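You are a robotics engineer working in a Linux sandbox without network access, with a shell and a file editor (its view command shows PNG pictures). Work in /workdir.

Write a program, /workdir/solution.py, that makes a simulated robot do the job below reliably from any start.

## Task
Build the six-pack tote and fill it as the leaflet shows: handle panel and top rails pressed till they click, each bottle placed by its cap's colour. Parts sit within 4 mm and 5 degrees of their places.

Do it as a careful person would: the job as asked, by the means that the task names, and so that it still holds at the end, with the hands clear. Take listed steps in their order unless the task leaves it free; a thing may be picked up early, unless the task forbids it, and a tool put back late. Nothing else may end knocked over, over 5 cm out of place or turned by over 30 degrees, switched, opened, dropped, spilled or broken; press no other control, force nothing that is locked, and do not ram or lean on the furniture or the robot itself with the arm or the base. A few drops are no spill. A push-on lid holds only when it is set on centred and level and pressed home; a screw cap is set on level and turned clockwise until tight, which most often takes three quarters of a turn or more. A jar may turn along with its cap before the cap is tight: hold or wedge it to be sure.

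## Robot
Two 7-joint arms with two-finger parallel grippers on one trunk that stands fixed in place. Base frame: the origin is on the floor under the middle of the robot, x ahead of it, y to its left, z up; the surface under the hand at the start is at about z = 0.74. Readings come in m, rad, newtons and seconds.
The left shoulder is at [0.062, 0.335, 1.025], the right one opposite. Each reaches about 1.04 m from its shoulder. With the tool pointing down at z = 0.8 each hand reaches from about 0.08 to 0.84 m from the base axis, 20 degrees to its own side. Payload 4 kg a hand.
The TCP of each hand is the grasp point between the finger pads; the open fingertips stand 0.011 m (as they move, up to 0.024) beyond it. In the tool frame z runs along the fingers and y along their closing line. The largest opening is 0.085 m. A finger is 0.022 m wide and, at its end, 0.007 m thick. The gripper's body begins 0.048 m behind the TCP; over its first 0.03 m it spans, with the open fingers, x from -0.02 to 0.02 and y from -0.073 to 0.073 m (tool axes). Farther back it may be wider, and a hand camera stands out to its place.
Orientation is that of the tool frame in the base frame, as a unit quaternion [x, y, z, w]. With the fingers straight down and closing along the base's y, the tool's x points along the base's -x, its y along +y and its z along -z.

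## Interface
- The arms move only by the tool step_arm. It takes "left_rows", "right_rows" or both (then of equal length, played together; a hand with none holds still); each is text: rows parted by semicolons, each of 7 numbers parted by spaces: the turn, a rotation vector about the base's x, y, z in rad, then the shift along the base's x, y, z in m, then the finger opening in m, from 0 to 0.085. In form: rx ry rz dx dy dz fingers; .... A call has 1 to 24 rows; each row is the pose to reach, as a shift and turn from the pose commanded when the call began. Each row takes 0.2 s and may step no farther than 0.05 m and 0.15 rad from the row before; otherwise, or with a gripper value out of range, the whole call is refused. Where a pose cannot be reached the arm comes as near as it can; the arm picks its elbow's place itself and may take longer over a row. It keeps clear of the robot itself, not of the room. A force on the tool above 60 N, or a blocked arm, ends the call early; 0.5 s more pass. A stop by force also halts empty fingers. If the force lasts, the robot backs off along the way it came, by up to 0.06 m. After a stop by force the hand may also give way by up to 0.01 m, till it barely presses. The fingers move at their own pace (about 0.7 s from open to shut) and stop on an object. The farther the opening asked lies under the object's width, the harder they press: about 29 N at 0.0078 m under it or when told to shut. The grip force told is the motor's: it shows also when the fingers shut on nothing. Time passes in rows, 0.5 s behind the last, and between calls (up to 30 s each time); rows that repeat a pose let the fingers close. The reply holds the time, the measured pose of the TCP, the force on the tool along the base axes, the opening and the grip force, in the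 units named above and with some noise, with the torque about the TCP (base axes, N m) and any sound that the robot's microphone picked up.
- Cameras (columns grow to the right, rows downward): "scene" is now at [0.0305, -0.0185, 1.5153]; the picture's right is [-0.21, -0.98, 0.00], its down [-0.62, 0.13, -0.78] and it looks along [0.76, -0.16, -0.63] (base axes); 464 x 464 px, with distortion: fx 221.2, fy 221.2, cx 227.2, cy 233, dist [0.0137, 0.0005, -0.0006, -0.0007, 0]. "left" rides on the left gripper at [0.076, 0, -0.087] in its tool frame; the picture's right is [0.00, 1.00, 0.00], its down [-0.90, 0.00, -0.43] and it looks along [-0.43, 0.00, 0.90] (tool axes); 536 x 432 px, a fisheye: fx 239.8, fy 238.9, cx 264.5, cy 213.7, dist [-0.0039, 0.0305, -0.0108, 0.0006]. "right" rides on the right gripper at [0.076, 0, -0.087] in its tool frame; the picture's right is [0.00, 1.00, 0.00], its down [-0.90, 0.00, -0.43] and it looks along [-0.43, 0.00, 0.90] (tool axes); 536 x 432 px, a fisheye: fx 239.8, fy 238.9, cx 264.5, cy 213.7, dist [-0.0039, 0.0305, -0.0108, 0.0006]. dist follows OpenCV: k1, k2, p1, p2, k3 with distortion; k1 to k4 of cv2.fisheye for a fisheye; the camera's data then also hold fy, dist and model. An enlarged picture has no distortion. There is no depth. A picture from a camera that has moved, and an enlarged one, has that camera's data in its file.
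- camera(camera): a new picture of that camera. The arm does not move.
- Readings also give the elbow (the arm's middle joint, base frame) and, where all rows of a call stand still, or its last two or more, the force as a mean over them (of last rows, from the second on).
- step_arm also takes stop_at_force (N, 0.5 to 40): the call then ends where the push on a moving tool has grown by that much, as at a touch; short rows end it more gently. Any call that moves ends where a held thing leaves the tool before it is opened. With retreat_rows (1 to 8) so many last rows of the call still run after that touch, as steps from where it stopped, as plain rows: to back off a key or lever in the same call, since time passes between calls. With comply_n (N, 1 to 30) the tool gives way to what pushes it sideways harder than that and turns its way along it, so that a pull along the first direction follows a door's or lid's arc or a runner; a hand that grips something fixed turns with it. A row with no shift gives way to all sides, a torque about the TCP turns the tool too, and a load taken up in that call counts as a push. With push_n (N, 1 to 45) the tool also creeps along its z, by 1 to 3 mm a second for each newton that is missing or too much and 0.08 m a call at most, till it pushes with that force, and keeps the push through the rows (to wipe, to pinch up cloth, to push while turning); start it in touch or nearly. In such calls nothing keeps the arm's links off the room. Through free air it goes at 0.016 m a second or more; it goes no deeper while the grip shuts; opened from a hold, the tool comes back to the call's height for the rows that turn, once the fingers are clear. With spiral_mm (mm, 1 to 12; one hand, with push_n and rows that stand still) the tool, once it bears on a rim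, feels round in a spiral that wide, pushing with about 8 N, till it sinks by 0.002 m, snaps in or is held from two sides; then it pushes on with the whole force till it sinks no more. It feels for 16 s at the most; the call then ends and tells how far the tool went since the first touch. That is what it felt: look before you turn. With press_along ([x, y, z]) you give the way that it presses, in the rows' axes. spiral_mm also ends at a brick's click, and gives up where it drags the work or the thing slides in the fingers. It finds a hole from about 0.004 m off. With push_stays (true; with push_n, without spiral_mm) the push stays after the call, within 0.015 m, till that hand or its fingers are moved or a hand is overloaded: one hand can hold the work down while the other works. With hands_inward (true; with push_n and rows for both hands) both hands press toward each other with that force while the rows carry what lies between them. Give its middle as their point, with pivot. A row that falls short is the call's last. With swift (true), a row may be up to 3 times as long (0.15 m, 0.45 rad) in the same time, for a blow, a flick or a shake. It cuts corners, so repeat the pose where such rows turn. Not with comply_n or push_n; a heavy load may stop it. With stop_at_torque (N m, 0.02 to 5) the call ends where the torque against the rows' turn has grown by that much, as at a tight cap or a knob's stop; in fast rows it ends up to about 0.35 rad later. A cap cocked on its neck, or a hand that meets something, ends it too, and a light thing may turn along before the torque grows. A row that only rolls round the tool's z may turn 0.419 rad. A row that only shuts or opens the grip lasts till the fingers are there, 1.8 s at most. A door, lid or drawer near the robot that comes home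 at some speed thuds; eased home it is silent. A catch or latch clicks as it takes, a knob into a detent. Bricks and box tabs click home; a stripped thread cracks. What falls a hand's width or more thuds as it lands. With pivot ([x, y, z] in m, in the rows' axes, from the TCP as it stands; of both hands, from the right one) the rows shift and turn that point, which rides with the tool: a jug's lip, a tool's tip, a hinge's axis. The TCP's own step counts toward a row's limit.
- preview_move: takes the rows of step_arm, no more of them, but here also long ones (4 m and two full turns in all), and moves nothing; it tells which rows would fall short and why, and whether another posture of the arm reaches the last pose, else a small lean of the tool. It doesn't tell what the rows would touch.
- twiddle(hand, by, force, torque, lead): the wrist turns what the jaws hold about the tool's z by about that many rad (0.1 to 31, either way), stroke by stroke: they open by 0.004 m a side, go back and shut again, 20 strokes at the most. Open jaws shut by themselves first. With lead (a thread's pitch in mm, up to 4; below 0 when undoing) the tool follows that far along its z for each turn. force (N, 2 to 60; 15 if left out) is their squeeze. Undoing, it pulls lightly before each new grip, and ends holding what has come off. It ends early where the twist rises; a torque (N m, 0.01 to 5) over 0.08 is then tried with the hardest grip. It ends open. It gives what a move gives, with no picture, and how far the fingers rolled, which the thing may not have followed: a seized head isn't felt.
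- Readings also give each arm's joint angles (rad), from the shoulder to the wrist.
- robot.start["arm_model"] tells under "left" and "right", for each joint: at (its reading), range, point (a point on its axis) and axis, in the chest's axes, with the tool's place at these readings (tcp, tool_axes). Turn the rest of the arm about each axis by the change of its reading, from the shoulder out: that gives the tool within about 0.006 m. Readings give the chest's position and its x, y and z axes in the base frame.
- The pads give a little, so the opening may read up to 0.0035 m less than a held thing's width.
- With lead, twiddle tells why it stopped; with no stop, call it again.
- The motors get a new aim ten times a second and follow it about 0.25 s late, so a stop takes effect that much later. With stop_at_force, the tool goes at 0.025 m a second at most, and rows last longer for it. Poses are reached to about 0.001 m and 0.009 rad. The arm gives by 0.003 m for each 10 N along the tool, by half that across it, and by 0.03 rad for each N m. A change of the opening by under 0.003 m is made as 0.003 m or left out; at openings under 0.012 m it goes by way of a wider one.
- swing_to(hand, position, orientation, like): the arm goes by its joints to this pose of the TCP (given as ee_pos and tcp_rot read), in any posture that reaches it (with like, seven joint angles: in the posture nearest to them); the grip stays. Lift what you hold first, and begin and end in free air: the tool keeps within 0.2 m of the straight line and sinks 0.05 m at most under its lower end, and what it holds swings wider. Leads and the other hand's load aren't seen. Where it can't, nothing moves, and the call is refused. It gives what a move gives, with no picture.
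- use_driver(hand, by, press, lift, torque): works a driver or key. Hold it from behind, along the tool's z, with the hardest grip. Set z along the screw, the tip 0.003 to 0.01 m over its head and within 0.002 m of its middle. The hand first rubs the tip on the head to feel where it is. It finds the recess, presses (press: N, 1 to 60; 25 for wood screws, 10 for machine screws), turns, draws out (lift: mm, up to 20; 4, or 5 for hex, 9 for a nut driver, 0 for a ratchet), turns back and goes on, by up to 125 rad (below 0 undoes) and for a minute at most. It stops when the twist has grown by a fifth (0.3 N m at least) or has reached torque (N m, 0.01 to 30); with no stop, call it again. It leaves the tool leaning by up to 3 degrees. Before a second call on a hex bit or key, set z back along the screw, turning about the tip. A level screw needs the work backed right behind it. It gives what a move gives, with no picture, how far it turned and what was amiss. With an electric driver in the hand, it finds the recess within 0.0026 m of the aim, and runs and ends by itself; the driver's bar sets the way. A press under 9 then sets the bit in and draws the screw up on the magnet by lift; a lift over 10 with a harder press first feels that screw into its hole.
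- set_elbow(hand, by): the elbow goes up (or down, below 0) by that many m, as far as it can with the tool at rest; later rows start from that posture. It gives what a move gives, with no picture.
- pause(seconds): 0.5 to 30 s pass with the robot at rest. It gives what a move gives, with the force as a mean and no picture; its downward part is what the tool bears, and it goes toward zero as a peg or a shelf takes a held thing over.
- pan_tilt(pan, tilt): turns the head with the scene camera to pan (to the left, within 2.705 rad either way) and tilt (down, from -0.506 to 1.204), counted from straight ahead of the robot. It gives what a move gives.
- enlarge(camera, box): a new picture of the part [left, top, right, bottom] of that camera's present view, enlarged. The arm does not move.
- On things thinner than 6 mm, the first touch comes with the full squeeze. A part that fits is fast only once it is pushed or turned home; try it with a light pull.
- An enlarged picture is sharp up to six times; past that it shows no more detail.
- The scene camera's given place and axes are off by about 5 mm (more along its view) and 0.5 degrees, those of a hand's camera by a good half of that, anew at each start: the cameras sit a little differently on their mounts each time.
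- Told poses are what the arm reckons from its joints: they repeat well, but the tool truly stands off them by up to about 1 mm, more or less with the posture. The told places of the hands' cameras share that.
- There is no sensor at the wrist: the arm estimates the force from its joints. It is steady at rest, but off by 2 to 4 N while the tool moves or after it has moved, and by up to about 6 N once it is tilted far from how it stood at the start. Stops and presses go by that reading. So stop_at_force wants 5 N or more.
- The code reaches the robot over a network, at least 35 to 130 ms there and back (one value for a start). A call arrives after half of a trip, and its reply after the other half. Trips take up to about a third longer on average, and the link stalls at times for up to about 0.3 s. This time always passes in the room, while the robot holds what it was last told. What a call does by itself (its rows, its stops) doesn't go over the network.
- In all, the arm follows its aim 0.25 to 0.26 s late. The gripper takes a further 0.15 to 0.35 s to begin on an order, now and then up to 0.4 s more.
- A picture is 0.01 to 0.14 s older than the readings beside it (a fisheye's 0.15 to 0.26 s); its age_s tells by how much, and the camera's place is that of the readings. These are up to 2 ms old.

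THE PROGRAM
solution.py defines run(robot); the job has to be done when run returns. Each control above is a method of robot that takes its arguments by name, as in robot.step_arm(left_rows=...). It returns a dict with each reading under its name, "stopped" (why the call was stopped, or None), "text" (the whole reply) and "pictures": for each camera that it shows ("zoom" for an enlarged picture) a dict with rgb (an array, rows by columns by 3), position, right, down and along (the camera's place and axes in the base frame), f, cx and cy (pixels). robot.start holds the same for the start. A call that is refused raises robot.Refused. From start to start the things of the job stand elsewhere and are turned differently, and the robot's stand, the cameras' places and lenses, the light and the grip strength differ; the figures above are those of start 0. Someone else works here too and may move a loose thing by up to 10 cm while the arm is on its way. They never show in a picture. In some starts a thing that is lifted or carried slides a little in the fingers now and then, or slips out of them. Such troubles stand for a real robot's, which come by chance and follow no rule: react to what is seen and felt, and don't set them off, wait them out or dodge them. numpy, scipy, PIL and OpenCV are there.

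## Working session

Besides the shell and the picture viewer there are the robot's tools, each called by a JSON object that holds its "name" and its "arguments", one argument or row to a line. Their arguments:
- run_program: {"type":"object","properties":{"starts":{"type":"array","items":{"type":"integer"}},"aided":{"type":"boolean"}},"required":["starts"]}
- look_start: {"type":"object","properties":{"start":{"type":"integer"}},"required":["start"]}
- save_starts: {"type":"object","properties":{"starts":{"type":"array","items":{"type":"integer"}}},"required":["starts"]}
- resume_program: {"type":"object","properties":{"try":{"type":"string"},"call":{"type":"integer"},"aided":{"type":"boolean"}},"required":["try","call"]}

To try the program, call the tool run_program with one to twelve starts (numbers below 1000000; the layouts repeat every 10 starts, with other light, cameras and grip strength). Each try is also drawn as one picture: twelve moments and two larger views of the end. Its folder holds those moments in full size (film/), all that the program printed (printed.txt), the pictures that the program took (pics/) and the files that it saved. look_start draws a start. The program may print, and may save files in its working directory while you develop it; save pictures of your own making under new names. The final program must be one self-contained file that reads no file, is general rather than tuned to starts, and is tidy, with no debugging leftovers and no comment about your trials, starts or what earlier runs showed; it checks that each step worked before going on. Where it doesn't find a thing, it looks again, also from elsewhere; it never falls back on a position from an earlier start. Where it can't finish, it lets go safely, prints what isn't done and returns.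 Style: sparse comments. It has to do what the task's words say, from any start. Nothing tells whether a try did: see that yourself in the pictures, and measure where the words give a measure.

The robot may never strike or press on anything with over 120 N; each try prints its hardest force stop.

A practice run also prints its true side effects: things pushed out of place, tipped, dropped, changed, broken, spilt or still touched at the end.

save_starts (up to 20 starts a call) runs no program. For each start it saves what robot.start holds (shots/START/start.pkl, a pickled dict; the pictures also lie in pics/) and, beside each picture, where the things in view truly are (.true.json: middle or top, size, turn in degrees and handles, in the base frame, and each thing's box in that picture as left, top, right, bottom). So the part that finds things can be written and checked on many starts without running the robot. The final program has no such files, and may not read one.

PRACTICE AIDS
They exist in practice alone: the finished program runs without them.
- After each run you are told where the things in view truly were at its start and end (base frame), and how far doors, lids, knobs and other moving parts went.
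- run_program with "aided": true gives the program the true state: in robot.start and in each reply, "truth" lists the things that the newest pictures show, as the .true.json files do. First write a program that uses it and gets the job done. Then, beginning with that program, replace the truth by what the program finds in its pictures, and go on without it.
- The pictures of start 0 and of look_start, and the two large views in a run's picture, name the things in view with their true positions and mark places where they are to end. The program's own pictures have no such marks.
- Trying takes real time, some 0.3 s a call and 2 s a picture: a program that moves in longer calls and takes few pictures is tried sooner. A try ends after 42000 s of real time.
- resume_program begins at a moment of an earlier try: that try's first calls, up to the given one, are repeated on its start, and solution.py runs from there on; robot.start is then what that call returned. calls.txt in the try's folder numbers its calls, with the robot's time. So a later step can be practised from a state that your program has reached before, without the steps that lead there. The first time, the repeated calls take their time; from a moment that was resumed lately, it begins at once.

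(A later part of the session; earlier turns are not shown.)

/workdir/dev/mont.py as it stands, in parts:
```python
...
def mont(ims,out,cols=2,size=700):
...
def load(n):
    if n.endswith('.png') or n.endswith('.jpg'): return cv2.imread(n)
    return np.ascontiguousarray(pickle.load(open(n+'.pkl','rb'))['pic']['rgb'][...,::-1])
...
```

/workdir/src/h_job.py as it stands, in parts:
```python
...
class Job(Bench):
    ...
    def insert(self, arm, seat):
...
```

{"name": "run_program", "arguments": {
  "starts": [30,31,32,33,34,35,36,37,38,39]
}}

```text
start 30: the program ran to its end; ended at 273 s after 160 calls; force stops 0; side effects: tote end on the floor; picture: runs/019_start30/film.png
truly, at the start (base frame, m): tote floor middle [0.705, -0.185, 0.748], turned -93.0 degrees; end panel middle [0.626, 0.095, 0.806], turned -79.0 degrees; cross divider middle [0.641, 0.02, 0.787], turned 11.0 degrees; end panel middle [0.618, 0.132, 0.806], turned -79.0 degrees; cross divider middle [0.633, 0.057, 0.787], turned 11.0 degrees; plain slat middle [0.75, -0.377, 0.762], turned 5.0 degrees; plain slat middle [0.753, -0.411, 0.762], turned 5.0 degrees; name slat middle [0.756, -0.445, 0.762], turned 5.0 degrees; name slat middle [0.759, -0.479, 0.762], turned 5.0 degrees; plain slat middle [0.762, -0.513, 0.762], turned 5.0 degrees; plain slat middle [0.765, -0.547, 0.762], turned 5.0 degrees; yellow-capped bottle middle [0.605, 0.323, 0.853], turned -170.0 degrees; red-capped bottle middle [0.695, 0.334, 0.853], turned -82.0 degrees; blue-capped bottle middle [0.883, 0.147, 0.853], turned 87.0 degrees; yellow-capped bottle middle [0.715, -0.686, 0.853], turned -84.0 degrees; red-capped bottle middle [0.828, -0.679, 0.853], turned 117.0 degrees
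truly, at the end (base frame, m): tote floor middle [0.61, -0.155, 0.748], turned -94.0 degrees; end panel middle [0.617, -0.048, 0.804], turned 86.0 degrees; cross divider middle [0.64, 0.02, 0.787], turned 12.0 degrees; end panel middle [0.205, 0.202, 0.026], turned 47.0 degrees; cross divider middle [0.633, 0.057, 0.787], turned 12.0 degrees; plain slat middle [0.75, -0.377, 0.762], turned 5.0 degrees; plain slat middle [0.753, -0.411, 0.762], turned 5.0 degrees; name slat middle [0.756, -0.445, 0.762], turned 5.0 degrees; name slat middle [0.759, -0.479, 0.762], turned 5.0 degrees; plain slat middle [0.762, -0.513, 0.762], turned 5.0 degrees; plain slat middle [0.765, -0.547, 0.762], turned 5.0 degrees; yellow-capped bottle middle [0.605, 0.323, 0.853], turned -170.0 degrees; red-capped bottle middle [0.695, 0.334, 0.853], turned -82.0 degrees; blue-capped bottle middle [0.883, 0.147, 0.853], turned 87.0 degrees; yellow-capped bottle middle [0.715, -0.686, 0.853], turned -84.0 degrees; red-capped bottle middle [0.828, -0.679, 0.853], turned 117.0 degrees
Dropped('the end panel has slipped out of the fingers')

start 31: the program ran to its end; ended at 1674 s after 1040 calls; force stops 0; side effects: none; picture: runs/019_start31/film.png
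truly, at the start (base frame, m): tote floor middle [0.719, -0.164, 0.748], turned -85.0 degrees; end panel middle [0.69, 0.112, 0.806], turned -78.0 degrees; cross divider middle [0.705, 0.038, 0.787], turned 12.0 degrees; end panel middle [0.682, 0.149, 0.806], turned -78.0 degrees; cross divider middle [0.697, 0.075, 0.787], turned 12.0 degrees; plain slat middle [0.622, -0.354, 0.762], turned 20.0 degrees; plain slat middle [0.634, -0.386, 0.762], turned 20.0 degrees; name slat middle [0.646, -0.418, 0.762], turned 20.0 degrees; name slat middle [0.657, -0.45, 0.762], turned 20.0 degrees; plain slat middle [0.669, -0.482, 0.762], turned 20.0 degrees; plain slat middle [0.681, -0.514, 0.762], turned 20.0 degrees; yellow-capped bottle middle [0.569, 0.32, 0.853], turned -101.0 degrees; red-capped bottle middle [0.689, 0.312, 0.853], turned -66.0 degrees; blue-capped bottle middle [0.895, 0.358, 0.853], turned 170.0 degrees; yellow-capped bottle middle [0.664, -0.604, 0.853], turned 84.0 degrees; red-capped bottle middle [0.862, -0.667, 0.853], turned 110.0 degrees
truly, at the end (base frame, m): tote floor middle [0.625, -0.15, 0.748], turned -85.0 degrees; end panel middle [0.616, -0.042, 0.804], turned 95.0 degrees; cross divider middle [0.628, -0.185, 0.785], turned 5.0 degrees; end panel middle [0.634, -0.258, 0.804], turned -85.0 degrees; cross divider middle [0.622, -0.115, 0.785], turned 5.0 degrees; plain slat middle [0.554, -0.157, 0.772], turned 95.0 degrees; name slat middle [0.554, -0.155, 0.804], turned 95.0 degrees; plain slat middle [0.696, -0.144, 0.835], turned 95.0 degrees; plain slat middle [0.554, -0.156, 0.835], turned 95.0 degrees; yellow-capped bottle middle [0.583, -0.083, 0.869], turned -80.0 degrees; red-capped bottle middle [0.659, -0.148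, 0.869], turned -121.0 degrees; blue-capped bottle middle [0.595, -0.223, 0.869], turned 145.0 degrees; yellow-capped bottle middle [0.654, -0.077, 0.869], turned -178.0 degrees; red-capped bottle middle [0.589, -0.154, 0.869], turned 115.0 degrees; blue-capped bottle middle [0.668, -0.216, 0.869], turned 120.0 degrees; handle panel middle [0.625, -0.15, 0.853], turned -85.0 degrees

start 32: the program ran to its end; ended at 315 s after 185 calls; force stops 0; side effects: none; picture: runs/019_start32/film.png
truly, at the start (base frame, m): tote floor middle [0.709, -0.131, 0.748], turned -96.0 degrees; end panel middle [0.661, 0.135, 0.806], turned -91.0 degrees; cross divider middle [0.659, 0.059, 0.787], turned -1.0 degrees; end panel middle [0.662, 0.173, 0.806], turned -91.0 degrees; cross divider middle [0.66, 0.097, 0.787], turned -1.0 degrees; plain slat middle [0.664, -0.353, 0.762], turned 27.0 degrees; plain slat middle [0.679, -0.384, 0.762], turned 27.0 degrees; name slat middle [0.694, -0.414, 0.762], turned 27.0 degrees; name slat middle [0.71, -0.444, 0.762], turned 27.0 degrees; plain slat middle [0.725, -0.475, 0.762], turned 27.0 degrees; plain slat middle [0.74, -0.505, 0.762], turned 27.0 degrees; yellow-capped bottle middle [0.6, 0.298, 0.853], turned -28.0 degrees; red-capped bottle middle [0.761, 0.382, 0.853], turned -63.0 degrees; blue-capped bottle middle [0.921, 0.286, 0.853], turned -67.0 degrees; yellow-capped bottle middle [0.74, -0.607, 0.853], turned 91.0 degrees; red-capped bottle middle [0.942, -0.589, 0.853], turned 135.0 degrees
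truly, at the end (base frame, m): tote floor middle [0.623, -0.121, 0.748], turned -96.0 degrees; end panel middle [0.634, -0.014, 0.804], turned 85.0 degrees; cross divider middle [0.658, 0.059, 0.787], turned -1.0 degrees; end panel middle [0.613, -0.229, 0.804], turned -96.0 degrees; cross divider middle [0.609, -0.176, 0.759], turned -10.0 degrees; plain slat middle [0.664, -0.353, 0.762], turned 27.0 degrees; plain slat middle [0.679, -0.384, 0.762], turned 27.0 degrees; name slat middle [0.694, -0.414, 0.762], turned 27.0 degrees; name slat middle [0.71, -0.444, 0.762], turned 27.0 degrees; plain slat middle [0.725, -0.475, 0.762], turned 27.0 degrees; plain slat middle [0.74, -0.505, 0.762], turned 27.0 degrees; yellow-capped bottle middle [0.6, 0.298, 0.853], turned -28.0 degrees; red-capped bottle middle [0.761, 0.382, 0.853], turned -63.0 degrees; blue-capped bottle middle [0.921, 0.286, 0.853], turned -67.0 degrees; yellow-capped bottle middle [0.74, -0.607, 0.853], turned 91.0 degrees; red-capped bottle middle [0.942, -0.589, 0.853], turned 135.0 degrees
Dropped('the divider has slipped out of the fingers')

start 33: the program ran to its end; ended at 103 s after 63 calls; force stops 0; side effects: none; picture: runs/019_start33/film.png
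truly, at the start (base frame, m): tote floor middle [0.72, -0.15, 0.748], turned -90.0 degrees; end panel middle [0.656, 0.132, 0.806], turned -102.0 degrees; cross divider middle [0.641, 0.058, 0.787], turned -12.0 degrees; end panel middle [0.664, 0.17, 0.806], turned -102.0 degrees; cross divider middle [0.648, 0.095, 0.787], turned -12.0 degrees; plain slat middle [0.736, -0.332, 0.762], turned 17.0 degrees; plain slat middle [0.747, -0.365, 0.762], turned 17.0 degrees; name slat middle [0.757, -0.397, 0.762], turned 17.0 degrees; name slat middle [0.767, -0.429, 0.762], turned 17.0 degrees; plain slat middle [0.777, -0.462, 0.762], turned 17.0 degrees; plain slat middle [0.787, -0.494, 0.762], turned 17.0 degrees; yellow-capped bottle middle [0.615, 0.392, 0.853], turned -91.0 degrees; red-capped bottle middle [0.695, 0.297, 0.853], turned -102.0 degrees; blue-capped bottle middle [0.864, 0.395, 0.853], turned 6.0 degrees; yellow-capped bottle middle [0.663, -0.592, 0.853], turned 15.0 degrees; red-capped bottle middle [0.862, -0.641, 0.853], turned -166.0 degrees
truly, at the end (base frame, m): tote floor middle [0.72, -0.15, 0.748], turned -90.0 degrees; end panel middle [0.656, 0.132, 0.806], turned -102.0 degrees; cross divider middle [0.641, 0.058, 0.787], turned -12.0 degrees; end panel middle [0.664, 0.17, 0.806], turned -102.0 degrees; cross divider middle [0.648, 0.095, 0.787], turned -12.0 degrees; plain slat middle [0.736, -0.332, 0.762], turned 17.0 degrees; plain slat middle [0.747, -0.365, 0.762], turned 17.0 degrees; name slat middle [0.757, -0.397, 0.762], turned 17.0 degrees; name slat middle [0.767, -0.429, 0.762], turned 17.0 degrees; plain slat middle [0.777, -0.462, 0.762], turned 17.0 degrees; plain slat middle [0.787, -0.494, 0.762], turned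 17.0 degrees; yellow-capped bottle middle [0.615, 0.392, 0.853], turned -91.0 degrees; red-capped bottle middle [0.695, 0.297, 0.853], turned -102.0 degrees; blue-capped bottle middle [0.864, 0.395, 0.853], turned 6.0 degrees; yellow-capped bottle middle [0.663, -0.592, 0.853], turned 15.0 degrees; red-capped bottle middle [0.862, -0.641, 0.853], turned -166.0 degrees
Dropped('the top rail has slipped out of the fingers')

start 34: the program ran to its end; ended at 1441 s after 920 calls; force stops 0; side effects: none; picture: runs/019_start34/film.png
truly, at the start (base frame, m): tote floor middle [0.74, -0.193, 0.748], turned -94.0 degrees; end panel middle [0.619, 0.064, 0.806], turned -92.0 degrees; cross divider middle [0.617, -0.012, 0.787], turned -2.0 degrees; end panel middle [0.62, 0.102, 0.806], turned -92.0 degrees; cross divider middle [0.618, 0.026, 0.787], turned -2.0 degrees; plain slat middle [0.692, -0.356, 0.762], turned 2.0 degrees; plain slat middle [0.693, -0.39, 0.762], turned 2.0 degrees; name slat middle [0.694, -0.424, 0.762], turned 2.0 degrees; name slat middle [0.695, -0.458, 0.762], turned 2.0 degrees; plain slat middle [0.696, -0.492, 0.762], turned 2.0 degrees; plain slat middle [0.697, -0.526, 0.762], turned 2.0 degrees; yellow-capped bottle middle [0.595, 0.276, 0.853], turned -117.0 degrees; red-capped bottle middle [0.689, 0.308, 0.853], turned -100.0 degrees; blue-capped bottle middle [0.803, 0.237, 0.853], turned 63.0 degrees; yellow-capped bottle middle [0.622, -0.591, 0.853], turned -88.0 degrees; red-capped bottle middle [0.904, -0.665, 0.853], turned 40.0 degrees
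truly, at the end (base frame, m): tote floor middle [0.602, -0.181, 0.748], turned -95.0 degrees; end panel middle [0.611, -0.073, 0.804], turned 85.0 degrees; cross divider middle [0.605, -0.146, 0.785], turned -5.0 degrees; end panel middle [0.594, -0.289, 0.804], turned -95.0 degrees; cross divider middle [0.599, -0.216, 0.785], turned -4.0 degrees; name slat middle [0.531, -0.175, 0.804], turned 85.0 degrees; plain slat middle [0.531, -0.175, 0.772], turned 85.0 degrees; plain slat middle [0.532, -0.175, 0.835], turned 85.0 degrees; yellow-capped bottle middle [0.595, 0.276, 0.853], turned -117.0 degrees; red-capped bottle middle [0.639, -0.183, 0.869], turned -150.0 degrees; blue-capped bottle middle [0.803, 0.237, 0.853], turned 63.0 degrees; yellow-capped bottle middle [0.645, -0.115, 0.869], turned 12.0 degrees; red-capped bottle middle [0.904, -0.665, 0.853], turned 40.0 degrees; blue-capped bottle middle [0.634, -0.253, 0.869], turned 36.0 degrees; handle panel middle [0.602, -0.181, 0.853], turned -95.0 degrees; top rail middle [0.611, -0.071, 0.858], turned -95.0 degrees
Trouble('the right arm did not arrive: None')

start 35: the program ran to its end; ended at 1247 s after 797 calls; force stops 0; side effects: tote rail is still touched; picture: runs/019_start35/film.png
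truly, at the start (base frame, m): tote floor middle [0.712, -0.169, 0.748], turned -91.0 degrees; end panel middle [0.714, 0.12, 0.806], turned -87.0 degrees; cross divider middle [0.718, 0.045, 0.787], turned 3.0 degrees; end panel middle [0.711, 0.158, 0.806], turned -87.0 degrees; cross divider middle [0.716, 0.083, 0.787], turned 3.0 degrees; plain slat middle [0.668, -0.367, 0.762], turned 16.0 degrees; plain slat middle [0.677, -0.399, 0.762], turned 16.0 degrees; name slat middle [0.686, -0.432, 0.762], turned 16.0 degrees; name slat middle [0.695, -0.465, 0.762], turned 16.0 degrees; plain slat middle [0.704, -0.498, 0.762], turned 16.0 degrees; plain slat middle [0.714, -0.53, 0.762], turned 16.0 degrees; yellow-capped bottle middle [0.568, 0.308, 0.853], turned 148.0 degrees; red-capped bottle middle [0.752, 0.312, 0.853], turned 154.0 degrees; blue-capped bottle middle [0.902, 0.304, 0.853], turned -15.0 degrees; yellow-capped bottle middle [0.707, -0.638, 0.853], turned -70.0 degrees; red-capped bottle middle [0.89, -0.6, 0.853], turned -133.0 degrees
truly, at the end (base frame, m): tote floor middle [0.619, -0.136, 0.748], turned -90.0 degrees; end panel middle [0.62, -0.028, 0.804], turned 90.0 degrees; cross divider middle [0.619, -0.101, 0.785], turned 0.0 degrees; end panel middle [0.618, -0.244, 0.804], turned -90.0 degrees; cross divider middle [0.618, -0.171, 0.785], turned 0.0 degrees; plain slat middle [0.69, -0.136, 0.772], turned 90.0 degrees; plain slat middle [0.548, -0.136, 0.772], turned 89.0 degrees; name slat middle [0.69, -0.136, 0.804], turned 90.0 degrees; name slat middle [0.548, -0.136, 0.804], turned 89.0 degrees; plain slat middle [0.547, -0.136, 0.835], turned 89.0 degrees; plain slat middle [0.69, -0.137, 0.835], turned 90.0 degrees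; yellow-capped bottle middle [0.568, 0.308, 0.853], turned 148.0 degrees; red-capped bottle middle [0.752, 0.312, 0.853], turned 154.0 degrees; blue-capped bottle middle [0.902, 0.304, 0.853], turned -15.0 degrees; yellow-capped bottle middle [0.707, -0.638, 0.853], turned -70.0 degrees; red-capped bottle middle [0.89, -0.6, 0.853], turned -133.0 degrees
Trouble('the left arm did not arrive: out of reach')

start 36: the program ran to its end; ended at 1640 s after 1014 calls; force stops 0; side effects: none; picture: runs/019_start36/film.png
truly, at the start (base frame, m): tote floor middle [0.733, -0.151, 0.748], turned -90.0 degrees; end panel middle [0.72, 0.088, 0.806], turned -93.0 degrees; cross divider middle [0.716, 0.012, 0.787], turned -3.0 degrees; end panel middle [0.722, 0.126, 0.806], turned -93.0 degrees; cross divider middle [0.718, 0.05, 0.787], turned -3.0 degrees; plain slat middle [0.723, -0.31, 0.762], turned 1.0 degrees; plain slat middle [0.723, -0.344, 0.762], turned 1.0 degrees; name slat middle [0.724, -0.378, 0.762], turned 1.0 degrees; name slat middle [0.724, -0.412, 0.762], turned 1.0 degrees; plain slat middle [0.724, -0.446, 0.762], turned 1.0 degrees; plain slat middle [0.725, -0.48, 0.762], turned 1.0 degrees; yellow-capped bottle middle [0.602, 0.361, 0.853], turned -152.0 degrees; red-capped bottle middle [0.713, 0.268, 0.853], turned 153.0 degrees; blue-capped bottle middle [0.949, 0.232, 0.853], turned -177.0 degrees; yellow-capped bottle middle [0.685, -0.607, 0.853], turned -58.0 degrees; red-capped bottle middle [0.89, -0.555, 0.853], turned 22.0 degrees
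truly, at the end (base frame, m): tote floor middle [0.616, -0.151, 0.748], turned -90.0 degrees; end panel middle [0.616, -0.043, 0.804], turned 90.0 degrees; cross divider middle [0.615, -0.186, 0.785], turned 0.0 degrees; end panel middle [0.616, -0.259, 0.804], turned -90.0 degrees; cross divider middle [0.615, -0.116, 0.785], turned 0.0 degrees; plain slat middle [0.544, -0.151, 0.772], turned 90.0 degrees; name slat middle [0.545, -0.151, 0.804], turned 90.0 degrees; plain slat middle [0.687, -0.151, 0.835], turned 90.0 degrees; plain slat middle [0.544, -0.151, 0.835], turned 90.0 degrees; yellow-capped bottle middle [0.58, -0.081, 0.869], turned -137.0 degrees; red-capped bottle middle [0.579, -0.15, 0.869], turned 123.0 degrees; blue-capped bottle middle [0.579, -0.221, 0.869], turned -147.0 degrees; yellow-capped bottle middle [0.652, -0.082, 0.869], turned 32.0 degrees; red-capped bottle middle [0.653, -0.152, 0.869], turned 83.0 degrees; blue-capped bottle middle [0.652, -0.221, 0.869], turned -134.0 degrees; handle panel middle [0.616, -0.151, 0.853], turned -90.0 degrees

start 37: the program ran to its end; ended at 962 s after 566 calls; force stops 0; side effects: tote slat is still touched; picture: runs/019_start37/film.png
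truly, at the start (base frame, m): tote floor middle [0.747, -0.148, 0.748], turned -95.0 degrees; end panel middle [0.674, 0.111, 0.806], turned -75.0 degrees; cross divider middle [0.693, 0.037, 0.787], turned 15.0 degrees; end panel middle [0.664, 0.148, 0.806], turned -75.0 degrees; cross divider middle [0.683, 0.074, 0.787], turned 15.0 degrees; plain slat middle [0.794, -0.349, 0.762], turned -21.0 degrees; plain slat middle [0.782, -0.381, 0.762], turned -21.0 degrees; name slat middle [0.77, -0.413, 0.762], turned -21.0 degrees; name slat middle [0.758, -0.445, 0.762], turned -21.0 degrees; plain slat middle [0.746, -0.477, 0.762], turned -21.0 degrees; plain slat middle [0.733, -0.508, 0.762], turned -21.0 degrees; yellow-capped bottle middle [0.614, 0.316, 0.853], turned 98.0 degrees; red-capped bottle middle [0.7, 0.289, 0.853], turned -102.0 degrees; blue-capped bottle middle [0.909, 0.249, 0.853], turned -120.0 degrees; yellow-capped bottle middle [0.708, -0.612, 0.853], turned -80.0 degrees; red-capped bottle middle [0.938, -0.55, 0.853], turned -44.0 degrees
truly, at the end (base frame, m): tote floor middle [0.602, -0.143, 0.748], turned -92.0 degrees; end panel middle [0.606, -0.035, 0.804], turned 88.0 degrees; cross divider middle [0.601, -0.178, 0.785], turned -2.0 degrees; end panel middle [0.599, -0.251, 0.804], turned -92.0 degrees; cross divider middle [0.604, -0.108, 0.785], turned -2.0 degrees; plain slat middle [0.795, -0.349, 0.762], turned -21.0 degrees; plain slat middle [0.782, -0.381, 0.762], turned -21.0 degrees; name slat middle [0.77, -0.412, 0.762], turned -21.0 degrees; name slat middle [0.758, -0.444, 0.762], turned -21.0 degrees; plain slat middle [0.531, -0.141, 0.894], turned 90.0 degrees; plain slat middle [0.673, -0.145, 0.772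], turned 88.0 degrees; yellow-capped bottle middle [0.614, 0.316, 0.853], turned 98.0 degrees; red-capped bottle middle [0.7, 0.289, 0.853], turned -102.0 degrees; blue-capped bottle middle [0.909, 0.249, 0.853], turned -120.0 degrees; yellow-capped bottle middle [0.708, -0.612, 0.853], turned -80.0 degrees; red-capped bottle middle [0.938, -0.55, 0.853], turned -44.0 degrees
Trouble('the left arm did not arrive: out of reach')

start 38: the program ran to its end; ended at 103 s after 65 calls; force stops 0; side effects: none; picture: runs/019_start38/film.png
truly, at the start (base frame, m): tote floor middle [0.732, -0.17, 0.748], turned -89.0 degrees; end panel middle [0.675, 0.102, 0.806], turned -102.0 degrees; cross divider middle [0.659, 0.028, 0.787], turned -12.0 degrees; end panel middle [0.683, 0.14, 0.806], turned -102.0 degrees; cross divider middle [0.667, 0.065, 0.787], turned -12.0 degrees; plain slat middle [0.655, -0.351, 0.762], turned -5.0 degrees; plain slat middle [0.652, -0.385, 0.762], turned -5.0 degrees; name slat middle [0.649, -0.419, 0.762], turned -5.0 degrees; name slat middle [0.646, -0.453, 0.762], turned -5.0 degrees; plain slat middle [0.643, -0.487, 0.762], turned -5.0 degrees; plain slat middle [0.64, -0.521, 0.762], turned -5.0 degrees; yellow-capped bottle middle [0.568, 0.401, 0.853], turned -113.0 degrees; red-capped bottle middle [0.629, 0.301, 0.853], turned -9.0 degrees; blue-capped bottle middle [0.844, 0.285, 0.853], turned 76.0 degrees; yellow-capped bottle middle [0.707, -0.618, 0.853], turned -85.0 degrees; red-capped bottle middle [0.851, -0.599, 0.853], turned -65.0 degrees
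truly, at the end (base frame, m): tote floor middle [0.732, -0.17, 0.748], turned -89.0 degrees; end panel middle [0.675, 0.102, 0.806], turned -102.0 degrees; cross divider middle [0.659, 0.028, 0.787], turned -12.0 degrees; end panel middle [0.683, 0.14, 0.806], turned -102.0 degrees; cross divider middle [0.667, 0.065, 0.787], turned -12.0 degrees; plain slat middle [0.655, -0.351, 0.762], turned -5.0 degrees; plain slat middle [0.652, -0.385, 0.762], turned -5.0 degrees; name slat middle [0.649, -0.419, 0.762], turned -5.0 degrees; name slat middle [0.646, -0.453, 0.762], turned -5.0 degrees; plain slat middle [0.643, -0.487, 0.762], turned -5.0 degrees; plain slat middle [0.64, -0.521, 0.762], turned -5.0 degrees; yellow-capped bottle middle [0.568, 0.401, 0.853], turned -113.0 degrees; red-capped bottle middle [0.629, 0.301, 0.853], turned -9.0 degrees; blue-capped bottle middle [0.844, 0.285, 0.853], turned 76.0 degrees; yellow-capped bottle middle [0.707, -0.618, 0.853], turned -85.0 degrees; red-capped bottle middle [0.851, -0.599, 0.853], turned -65.0 degrees
Dropped('the top rail has slipped out of the fingers')

start 39: the program ran to its end; ended at 934 s after 543 calls; force stops 0; side effects: tote slat is still touched; picture: runs/019_start39/film.png
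truly, at the start (base frame, m): tote floor middle [0.696, -0.142, 0.748], turned 89.0 degrees; end panel middle [0.675, 0.141, 0.806], turned -93.0 degrees; cross divider middle [0.671, 0.065, 0.787], turned -3.0 degrees; end panel middle [0.677, 0.179, 0.806], turned -93.0 degrees; cross divider middle [0.673, 0.103, 0.787], turned -3.0 degrees; plain slat middle [0.676, -0.329, 0.762], turned 4.0 degrees; plain slat middle [0.679, -0.362, 0.762], turned 4.0 degrees; name slat middle [0.681, -0.396, 0.762], turned 4.0 degrees; name slat middle [0.684, -0.43, 0.762], turned 4.0 degrees; plain slat middle [0.686, -0.464, 0.762], turned 4.0 degrees; plain slat middle [0.689, -0.498, 0.762], turned 4.0 degrees; yellow-capped bottle middle [0.591, 0.328, 0.853], turned -100.0 degrees; red-capped bottle middle [0.717, 0.331, 0.853], turned -103.0 degrees; blue-capped bottle middle [0.909, 0.335, 0.853], turned -165.0 degrees; yellow-capped bottle middle [0.697, -0.641, 0.853], turned 49.0 degrees; red-capped bottle middle [0.9, -0.706, 0.853], turned 59.0 degrees
truly, at the end (base frame, m): tote floor middle [0.612, -0.141, 0.748], turned 89.0 degrees; end panel middle [0.613, -0.033, 0.804], turned 89.0 degrees; cross divider middle [0.612, -0.176, 0.785], turned -1.0 degrees; end panel middle [0.611, -0.249, 0.804], turned -91.0 degrees; cross divider middle [0.612, -0.106, 0.785], turned -1.0 degrees; plain slat middle [0.683, -0.142, 0.772], turned 89.0 degrees; plain slat middle [0.54, -0.141, 0.893], turned 88.0 degrees; name slat middle [0.681, -0.398, 0.762], turned 4.0 degrees; name slat middle [0.684, -0.432, 0.762], turned 4.0 degrees; plain slat middle [0.686, -0.466, 0.762], turned 4.0 degrees; plain slat middle [0.689, -0.5, 0.762], turned 4.0 degrees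; yellow-capped bottle middle [0.591, 0.328, 0.853], turned -100.0 degrees; red-capped bottle middle [0.717, 0.331, 0.853], turned -103.0 degrees; blue-capped bottle middle [0.909, 0.335, 0.853], turned -165.0 degrees; yellow-capped bottle middle [0.697, -0.641, 0.853], turned 49.0 degrees; red-capped bottle middle [0.9, -0.706, 0.853], turned 59.0 degrees
Trouble('the plain slat is not seen over the tote')
```

```bash
cd /workdir; for s in 30 32 33 38; do echo == $s; grep -v "^ \|^Trace\|^Dropped" runs/019_start$s/notes.txt | head -0; grep -B7 -A1 DROP runs/019_start$s/notes.txt | cut -c1-200; done; python3 - <<'E'
import pickle
for s in (30,32,33,38):
    d=pickle.load(open('/workdir/runs/019_start%d/log.pkl'%s,'rb'))
    for n,kw,r in d['log'][-7:-3]:
        h=[k for k in kw if 'rows' in k]
        if h:
            h=h[0][:-5]; rows=kw[h+'_rows'].split(';')
            print(s,n,len(rows),rows[-1],r['t'],r[h+'_ee_pos'],r[h+'_gripper_width'],r[h+'_grasp_force'],r['stopped'])
        else: print(s,n)
E
```

```text
== 30
 140  242 CHECK end panel [-0.33 -0.25  0.11 -0.24  0.22 -0.09]
 140  242 STATE 1
 146  254 PLAN end panel left 1.20 [536.0 117.1 854.2|-179.97 -40.03 11.16] [518.7 -257.7 851.9|179.96 -40.05 -3.94]
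 151  262 approach end panel 0.91 0.94 [-0.09 -1.32  0.18  0.11 -0.03 -0.  ]
 154  267 took 12.10 33.60 [-0.33 -0.6  -0.72 -0.25 -0.13 -0.45]
 157  272 STOP in row 6 (left hand): the held thing left the tool; the commanded p
 157  272 TEXT heard: thud, thud
 157  272 DROP end panel [612.1 -27.7 908.0|0.12 0.08 5.17] 0.00
 160  272 AGAIN the end panel has slipped out of the fingers
== 32
 167  281 CHECK end panel [ 0.57  0.04 -0.03  0.34 -0.16  0.28]
 167  281 STATE 2
 171  293 PLAN divider left -0.41 [649.6 98.2 820.5|179.98 -14.05 -1.39] [609.9 -154.5 817.9|179.97 -13.96 -5.48]
 176  302 approach divider 0.98 0.99 [-0.49 -0.59  0.07  0.12  0.04 -0.  ]
 179  308 took 6.00 30.10 [-0.02  0.42 -0.61  0.05 -0.23  0.1 ]
 182  314 STOP in row 10 (left hand): the held thing left the tool; the commanded 
 182  314 TEXT heard: thud
 182  314 DROP divider [609.0 -156.4 906.1|0.26 0.10 -5.53] 0.00
 185  314 AGAIN the divider has slipped out of the fingers
== 33
  34   82 located leaflet 0.56 [982.9 -77.1 740.0|-0.01 0.01 -9.81]
  51   82 leaflet ['yellow', 'red', 'blue', 'yellow', 'red', 'blue'] [0.99 0.96 0.72 0.99 0.98 0.86]
  51   82 STATE s
  51   82 work place [617.2 -142.6 756.2|0.00 0.00 0.09]
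  55   94 approach top rail 0.98 0.98 [-1.07  1.44 -0.13 -0.   -0.01  0.01]
  58   99 took 18.00 36.70 [ 0.32 -0.15 -0.38  0.19  0.13  0.12]
  60  103 STOP in row 9 (right hand): the held thing left the tool; the commanded 
  60  103 DROP top rail [570.1 -327.2 766.8|-0.01 -0.01 75.16] 0.00
  63  103 AGAIN the top rail has slipped out of the fingers
== 38
  35   84 located leaflet 0.73 [936.9 -115.3 742.3|-0.14 -0.12 3.17]
  54   84 leaflet ['yellow', 'red', 'blue', 'yellow', 'red', 'blue'] [1.   0.99 0.82 0.99 0.95 0.72]
  54   84 STATE s
  54   84 work place [609.0 -154.9 756.6|0.00 0.00 0.84]
  58   96 approach top rail 0.99 0.99 [ 1.19 -5.18  0.02 -0.01 -0.01  0.  ]
  61  101 took 18.00 35.60 [-0.04  0.43 -0.48 -0.15  0.01  0.02]
  62  102 STOP in row 5 (right hand): the held thing left the tool; the commanded 
  62  102 DROP top rail [586.3 -194.3 770.8|-0.01 -0.01 74.01] 0.00
  65  102 AGAIN the top rail has slipped out of the fingers
30 step_arm 2  0.00000 0.00000 0.00000 0.00000 0.00000 0.00000 0.00000 266.6 [0.5353, 0.1161, 0.8547] 0.0121 33.6 None
30 step_arm 5  -0.00000 0.00000 0.00000 0.00000 0.00000 0.03000 0.00000 268.9 [0.5354, 0.1154, 0.8848] 0.0121 34.2 None
30 step_arm 5  -0.00000 0.00000 -0.00000 0.00000 0.00000 0.11933 0.00000 270.7 [0.5355, 0.1157, 1.0046] 0.0121 33.5 None
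30 step_arm 14  -0.01146 0.00175 -0.26094 -0.01812 -0.37325 0.00000 0.00000 272.5 [0.5279, -0.0355, 1.0039] 0.0 24.9 stopped in row 6 (left hand): the held thing left the tool; the commanded pose is now the measured one
32 step_arm 2  0.00000 0.00000 0.00000 0.00000 0.00000 0.00000 0.00000 307.5 [0.649, 0.0971, 0.8212] 0.006 30.1 None
32 step_arm 5  0.00000 0.00000 0.00000 0.00000 0.00000 0.03000 0.00000 309.8 [0.6496, 0.0973, 0.8502] 0.006 30.2 None
32 step_arm 5  0.00000 0.00000 0.00000 0.00000 0.00000 0.11941 0.00000 311.6 [0.6489, 0.0976, 0.97] 0.006 29.9 None
32 step_arm 10  -0.00082 0.00505 -0.07277 -0.04943 -0.25201 0.00000 0.00000 314.3 [0.599, -0.1557, 0.9687] 0.0 22.2 stopped in row 10 (left hand): the held thing left the tool; the commanded pose is now the measured one
33 step_arm 9  0.00000 0.00000 -0.00000 0.00000 0.00000 -0.04000 0.03000 97.7 [0.5688, -0.1409, 0.7662] 0.0297 0.1 None
33 step_arm 2  0.00000 0.00000 0.00000 0.00000 0.00000 0.00000 0.00000 99.0 [0.5689, -0.1408, 0.7664] 0.018 36.7 None
33 step_arm 5  0.00000 0.00000 0.00000 0.00000 0.00000 0.03000 0.00000 100.6 [0.5688, -0.1411, 0.7964] 0.018 36.4 None
33 step_arm 12  0.00280 0.00278 -0.00215 0.00175 -0.25502 -0.00446 0.00000 102.9 [0.5702, -0.3269, 0.7932] 0.0 29.9 stopped in row 9 (right hand): the held thing left the tool; the commanded pose is now the measured one
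38 step_arm 1 0.00008 -0.00012 0.00004 0.00531 -0.00029 -0.00499 0.03000 97.0 [0.5729, -0.2403, 0.8072] 0.03 0.0 None
38 step_arm 9  0.00000 -0.00000 0.00000 0.00000 0.00000 -0.04000 0.03000 99.4 [0.5726, -0.2403, 0.7664] 0.03 0.0 None
38 step_arm 2  0.00000 0.00000 0.00000 0.00000 0.00000 0.00000 0.00000 100.8 [0.5727, -0.2403, 0.7674] 0.018 35.6 None
38 step_arm 5  -0.00000 0.00000 -0.00000 0.00000 0.00000 0.03000 0.00000 102.4 [0.5731, -0.2405, 0.7973] 0.0 28.2 stopped in row 5 (right hand): the held thing left the tool; the commanded pose is now the measured one
```

```bash
cd /workdir; for s in 30 31 32 33 34 35 36 37 38 39; do echo == $s picks $(grep -c took runs/019_start$s/notes.txt); grep "AGAIN\|MOVED\|hunted\|CAP\|missed\|pressed\|TROUBLE" runs/019_start$s/notes.txt | cut -c1-150 | uniq -f2 | head -9; done; python3 - <<'E'
import glob,os,sys
sys.path.insert(0,'/workdir/dev'); from mont import *
ims=[]
for s in (30,32,33,38):
    f=sorted(glob.glob('/workdir/runs/019_start%d/pics/*.png'%s),key=lambda f:int(os.path.basename(f).split('_')[0]))
    im=cv2.imread(f[-3]); ims+=[im[130:330,110:350],cv2.imread(f[-2] if s<33 else f[-1])]
mont(ims,'/workdir/pics/a.png',4,480)
E
```

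```text
== 30 picks 4
 160  272 AGAIN the end panel has slipped out of the fingers
 160  272 TROUBLE the end panel has slipped out of the fingers
== 31 picks 22
 348  558 pressed [-0.03 -0.17 -0.47] [-4.  -1.8 21.4] 1
 688 1084 pressed [-0.89  1.04 -0.33] [-8.8 -0.8 23.1] 1
 744 1166 pressed [ 0.05  1.62 -0.31] [-6.1 -4.  26.1] 1
 966 1537 missed left 4.72 0.30 [897.2 360.2 980.9|-179.97 -60.00 29.70] [ 0.36  0.93  0.41  1.14  0.9   0.42 -1.48]
 967 1538 missed left 4.21 0.11 [897.2 360.2 980.9|-179.97 -60.00 29.70] [ 0.36  0.94  0.42  1.14  0.9   0.41 -1.49]
 967 1538 AGAIN the left arm did not arrive: None
 976 1557 missed left 5.11 0.50 [897.2 360.2 980.9|-179.97 -60.00 29.70] [ 0.36  0.93  0.42  1.14  0.9   0.41 -1.48]
 977 1559 missed left 4.42 0.36 [897.2 360.2 980.9|-179.97 -60.00 29.70] [ 0.36  0.94  0.42  1.14  0.89  0.42 -1.49]
 977 1559 AGAIN the left arm did not arrive: None
== 32 picks 5
 185  314 AGAIN the divider has slipped out of the fingers
 185  314 TROUBLE the divider has slipped out of the fingers
== 33 picks 1
  63  103 AGAIN the top rail has slipped out of the fingers
  63  103 TROUBLE the top rail has slipped out of the fingers
== 34 picks 18
 357  556 pressed [ 0.12 -0.33 -0.42] [-3.5 -0.9 17.1] 1
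 686 1077 pressed [-0.18 -0.87 -0.16] [-4.8  0.8 10.9] 1
 740 1160 pressed [0.08 2.56 0.16] [-3.  -0.1 14.8] 1
 871 1366 missed right 4.18 0.73 [906.6 -666.2 980.2|-179.98 -50.01 -30.11] [-0.17  1.08  0.57  0.7  -0.52  0.57  0.01]
 872 1367 missed right 4.70 0.43 [906.6 -666.2 980.2|-179.98 -50.01 -30.11] [-0.16  1.09  0.58  0.69 -0.51  0.59 -0.  ]
 872 1367 AGAIN the right arm did not arrive: None
 879 1379 missed right 5.77 0.48 [906.6 -666.2 980.2|-179.98 -50.01 -30.11] [-0.16  1.09  0.6   0.68 -0.52  0.59 -0.01]
 880 1380 missed right 5.22 0.32 [906.6 -666.2 980.2|-179.98 -50.01 -30.11] [-0.16  1.09  0.59  0.69 -0.52  0.59 -0.01]
 880 1380 AGAIN the right arm did not arrive: None
== 35 picks 23
 483  735 pressed [-0.22 -0.12 -1.34] [-0.7 -1.3 10.5] 1
 785 1232 missed left 206.80 15.43 [473.5 -252.2 880.7|180.00 -78.00 0.00] [ 1.72  2.1   2.59  1.89 -1.58  1.54 -0.27]
 785 1232 AGAIN the left arm did not arrive: out of reach
 787 1235 missed left 206.33 15.49 [473.4 -252.4 880.8|180.00 -78.00 0.00] [ 1.72  2.1   2.58  1.89 -1.58  1.54 -0.27]
 787 1235 AGAIN the left arm did not arrive: out of reach
 789 1237 missed left 206.32 15.49 [473.4 -252.4 880.8|180.00 -78.00 0.00] [ 1.72  2.1   2.58  1.89 -1.58  1.54 -0.27]
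 789 1237 AGAIN the left arm did not arrive: out of reach
 791 1240 missed left 206.32 15.49 [473.4 -252.4 880.8|180.00 -78.00 0.00] [ 1.72  2.1   2.58  1.89 -1.58  1.54 -0.27]
 791 1240 AGAIN the left arm did not arrive: out of reach
== 36 picks 21
  71  126 missed right 4.62 0.43 [834.2 -151.4 801.8|-179.99 -19.98 -0.11] [ 0.24  1.19 -0.06  0.66  0.18  0.95 -0.34]
  72  127 missed right 4.47 0.53 [834.2 -151.4 801.8|-179.99 -19.98 -0.11] [ 0.24  1.2  -0.06  0.66  0.18  0.96 -0.34]
  72  127 AGAIN the right arm did not arrive: None
 359  572 pressed [0.42 0.63 0.08] [-2.2 -1.8 13.9] 1
 687 1104 pressed [-1.29 -0.66  0.24] [-2.7  0.3 12. ] 1
 743 1188 pressed [-0.47  0.74  0.27] [-5.  -1.5 15.5] 1
 974 1562 missed left 4.43 0.61 [929.1 232.6 1206.0|-179.91 -59.98 -30.40] [ 0.02  0.91  0.41  0.41 -1.02  1.02  0.79]
 975 1563 missed left 4.74 0.46 [929.1 232.6 1206.0|-179.91 -59.98 -30.40] [ 0.01  0.93  0.41  0.39 -1.03  1.03  0.78]
 975 1563 AGAIN the left arm did not arrive: None
== 37 picks 9
 197  364 missed right 5.35 0.34 [702.5 40.4 864.8|179.92 -14.08 14.56] [ 0.51  1.04 -0.12  0.75  0.2   1.11 -0.37]
 198  365 missed right 4.55 0.70 [702.5 40.4 864.8|179.92 -14.08 14.56] [ 0.52  1.06 -0.12  0.74  0.2   1.13 -0.38]
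 198  365 AGAIN the right arm did not arrive: None
 343  588 pressed [ 0.26 -0.09  0.27] [-5.2 -0.2 18.5] 1
 519  850 AGAIN the plain slat does not go in
 529  867 AGAIN the plain slat is not seen over the tote
 542  903 missed left 248.33 20.02 [369.8 -204.4 891.9|180.00 -78.00 0.00] [-1.22 -0.62 -2.35  2.13  1.09  0.72 -2.36]
 542  903 AGAIN the left arm did not arrive: out of reach
 552  922 AGAIN the plain slat is not seen over the tote
== 38 picks 1
  65  102 AGAIN the top rail has slipped out of the fingers
  65  102 TROUBLE the top rail has slipped out of the fingers
== 39 picks 9
 323  532 pressed [0.04 0.68 0.29] [-6.   0.1 20.1] 1
 473  769 AGAIN the plain slat is not seen over the tote
 543  934 TROUBLE the plain slat is not seen over the tote
```

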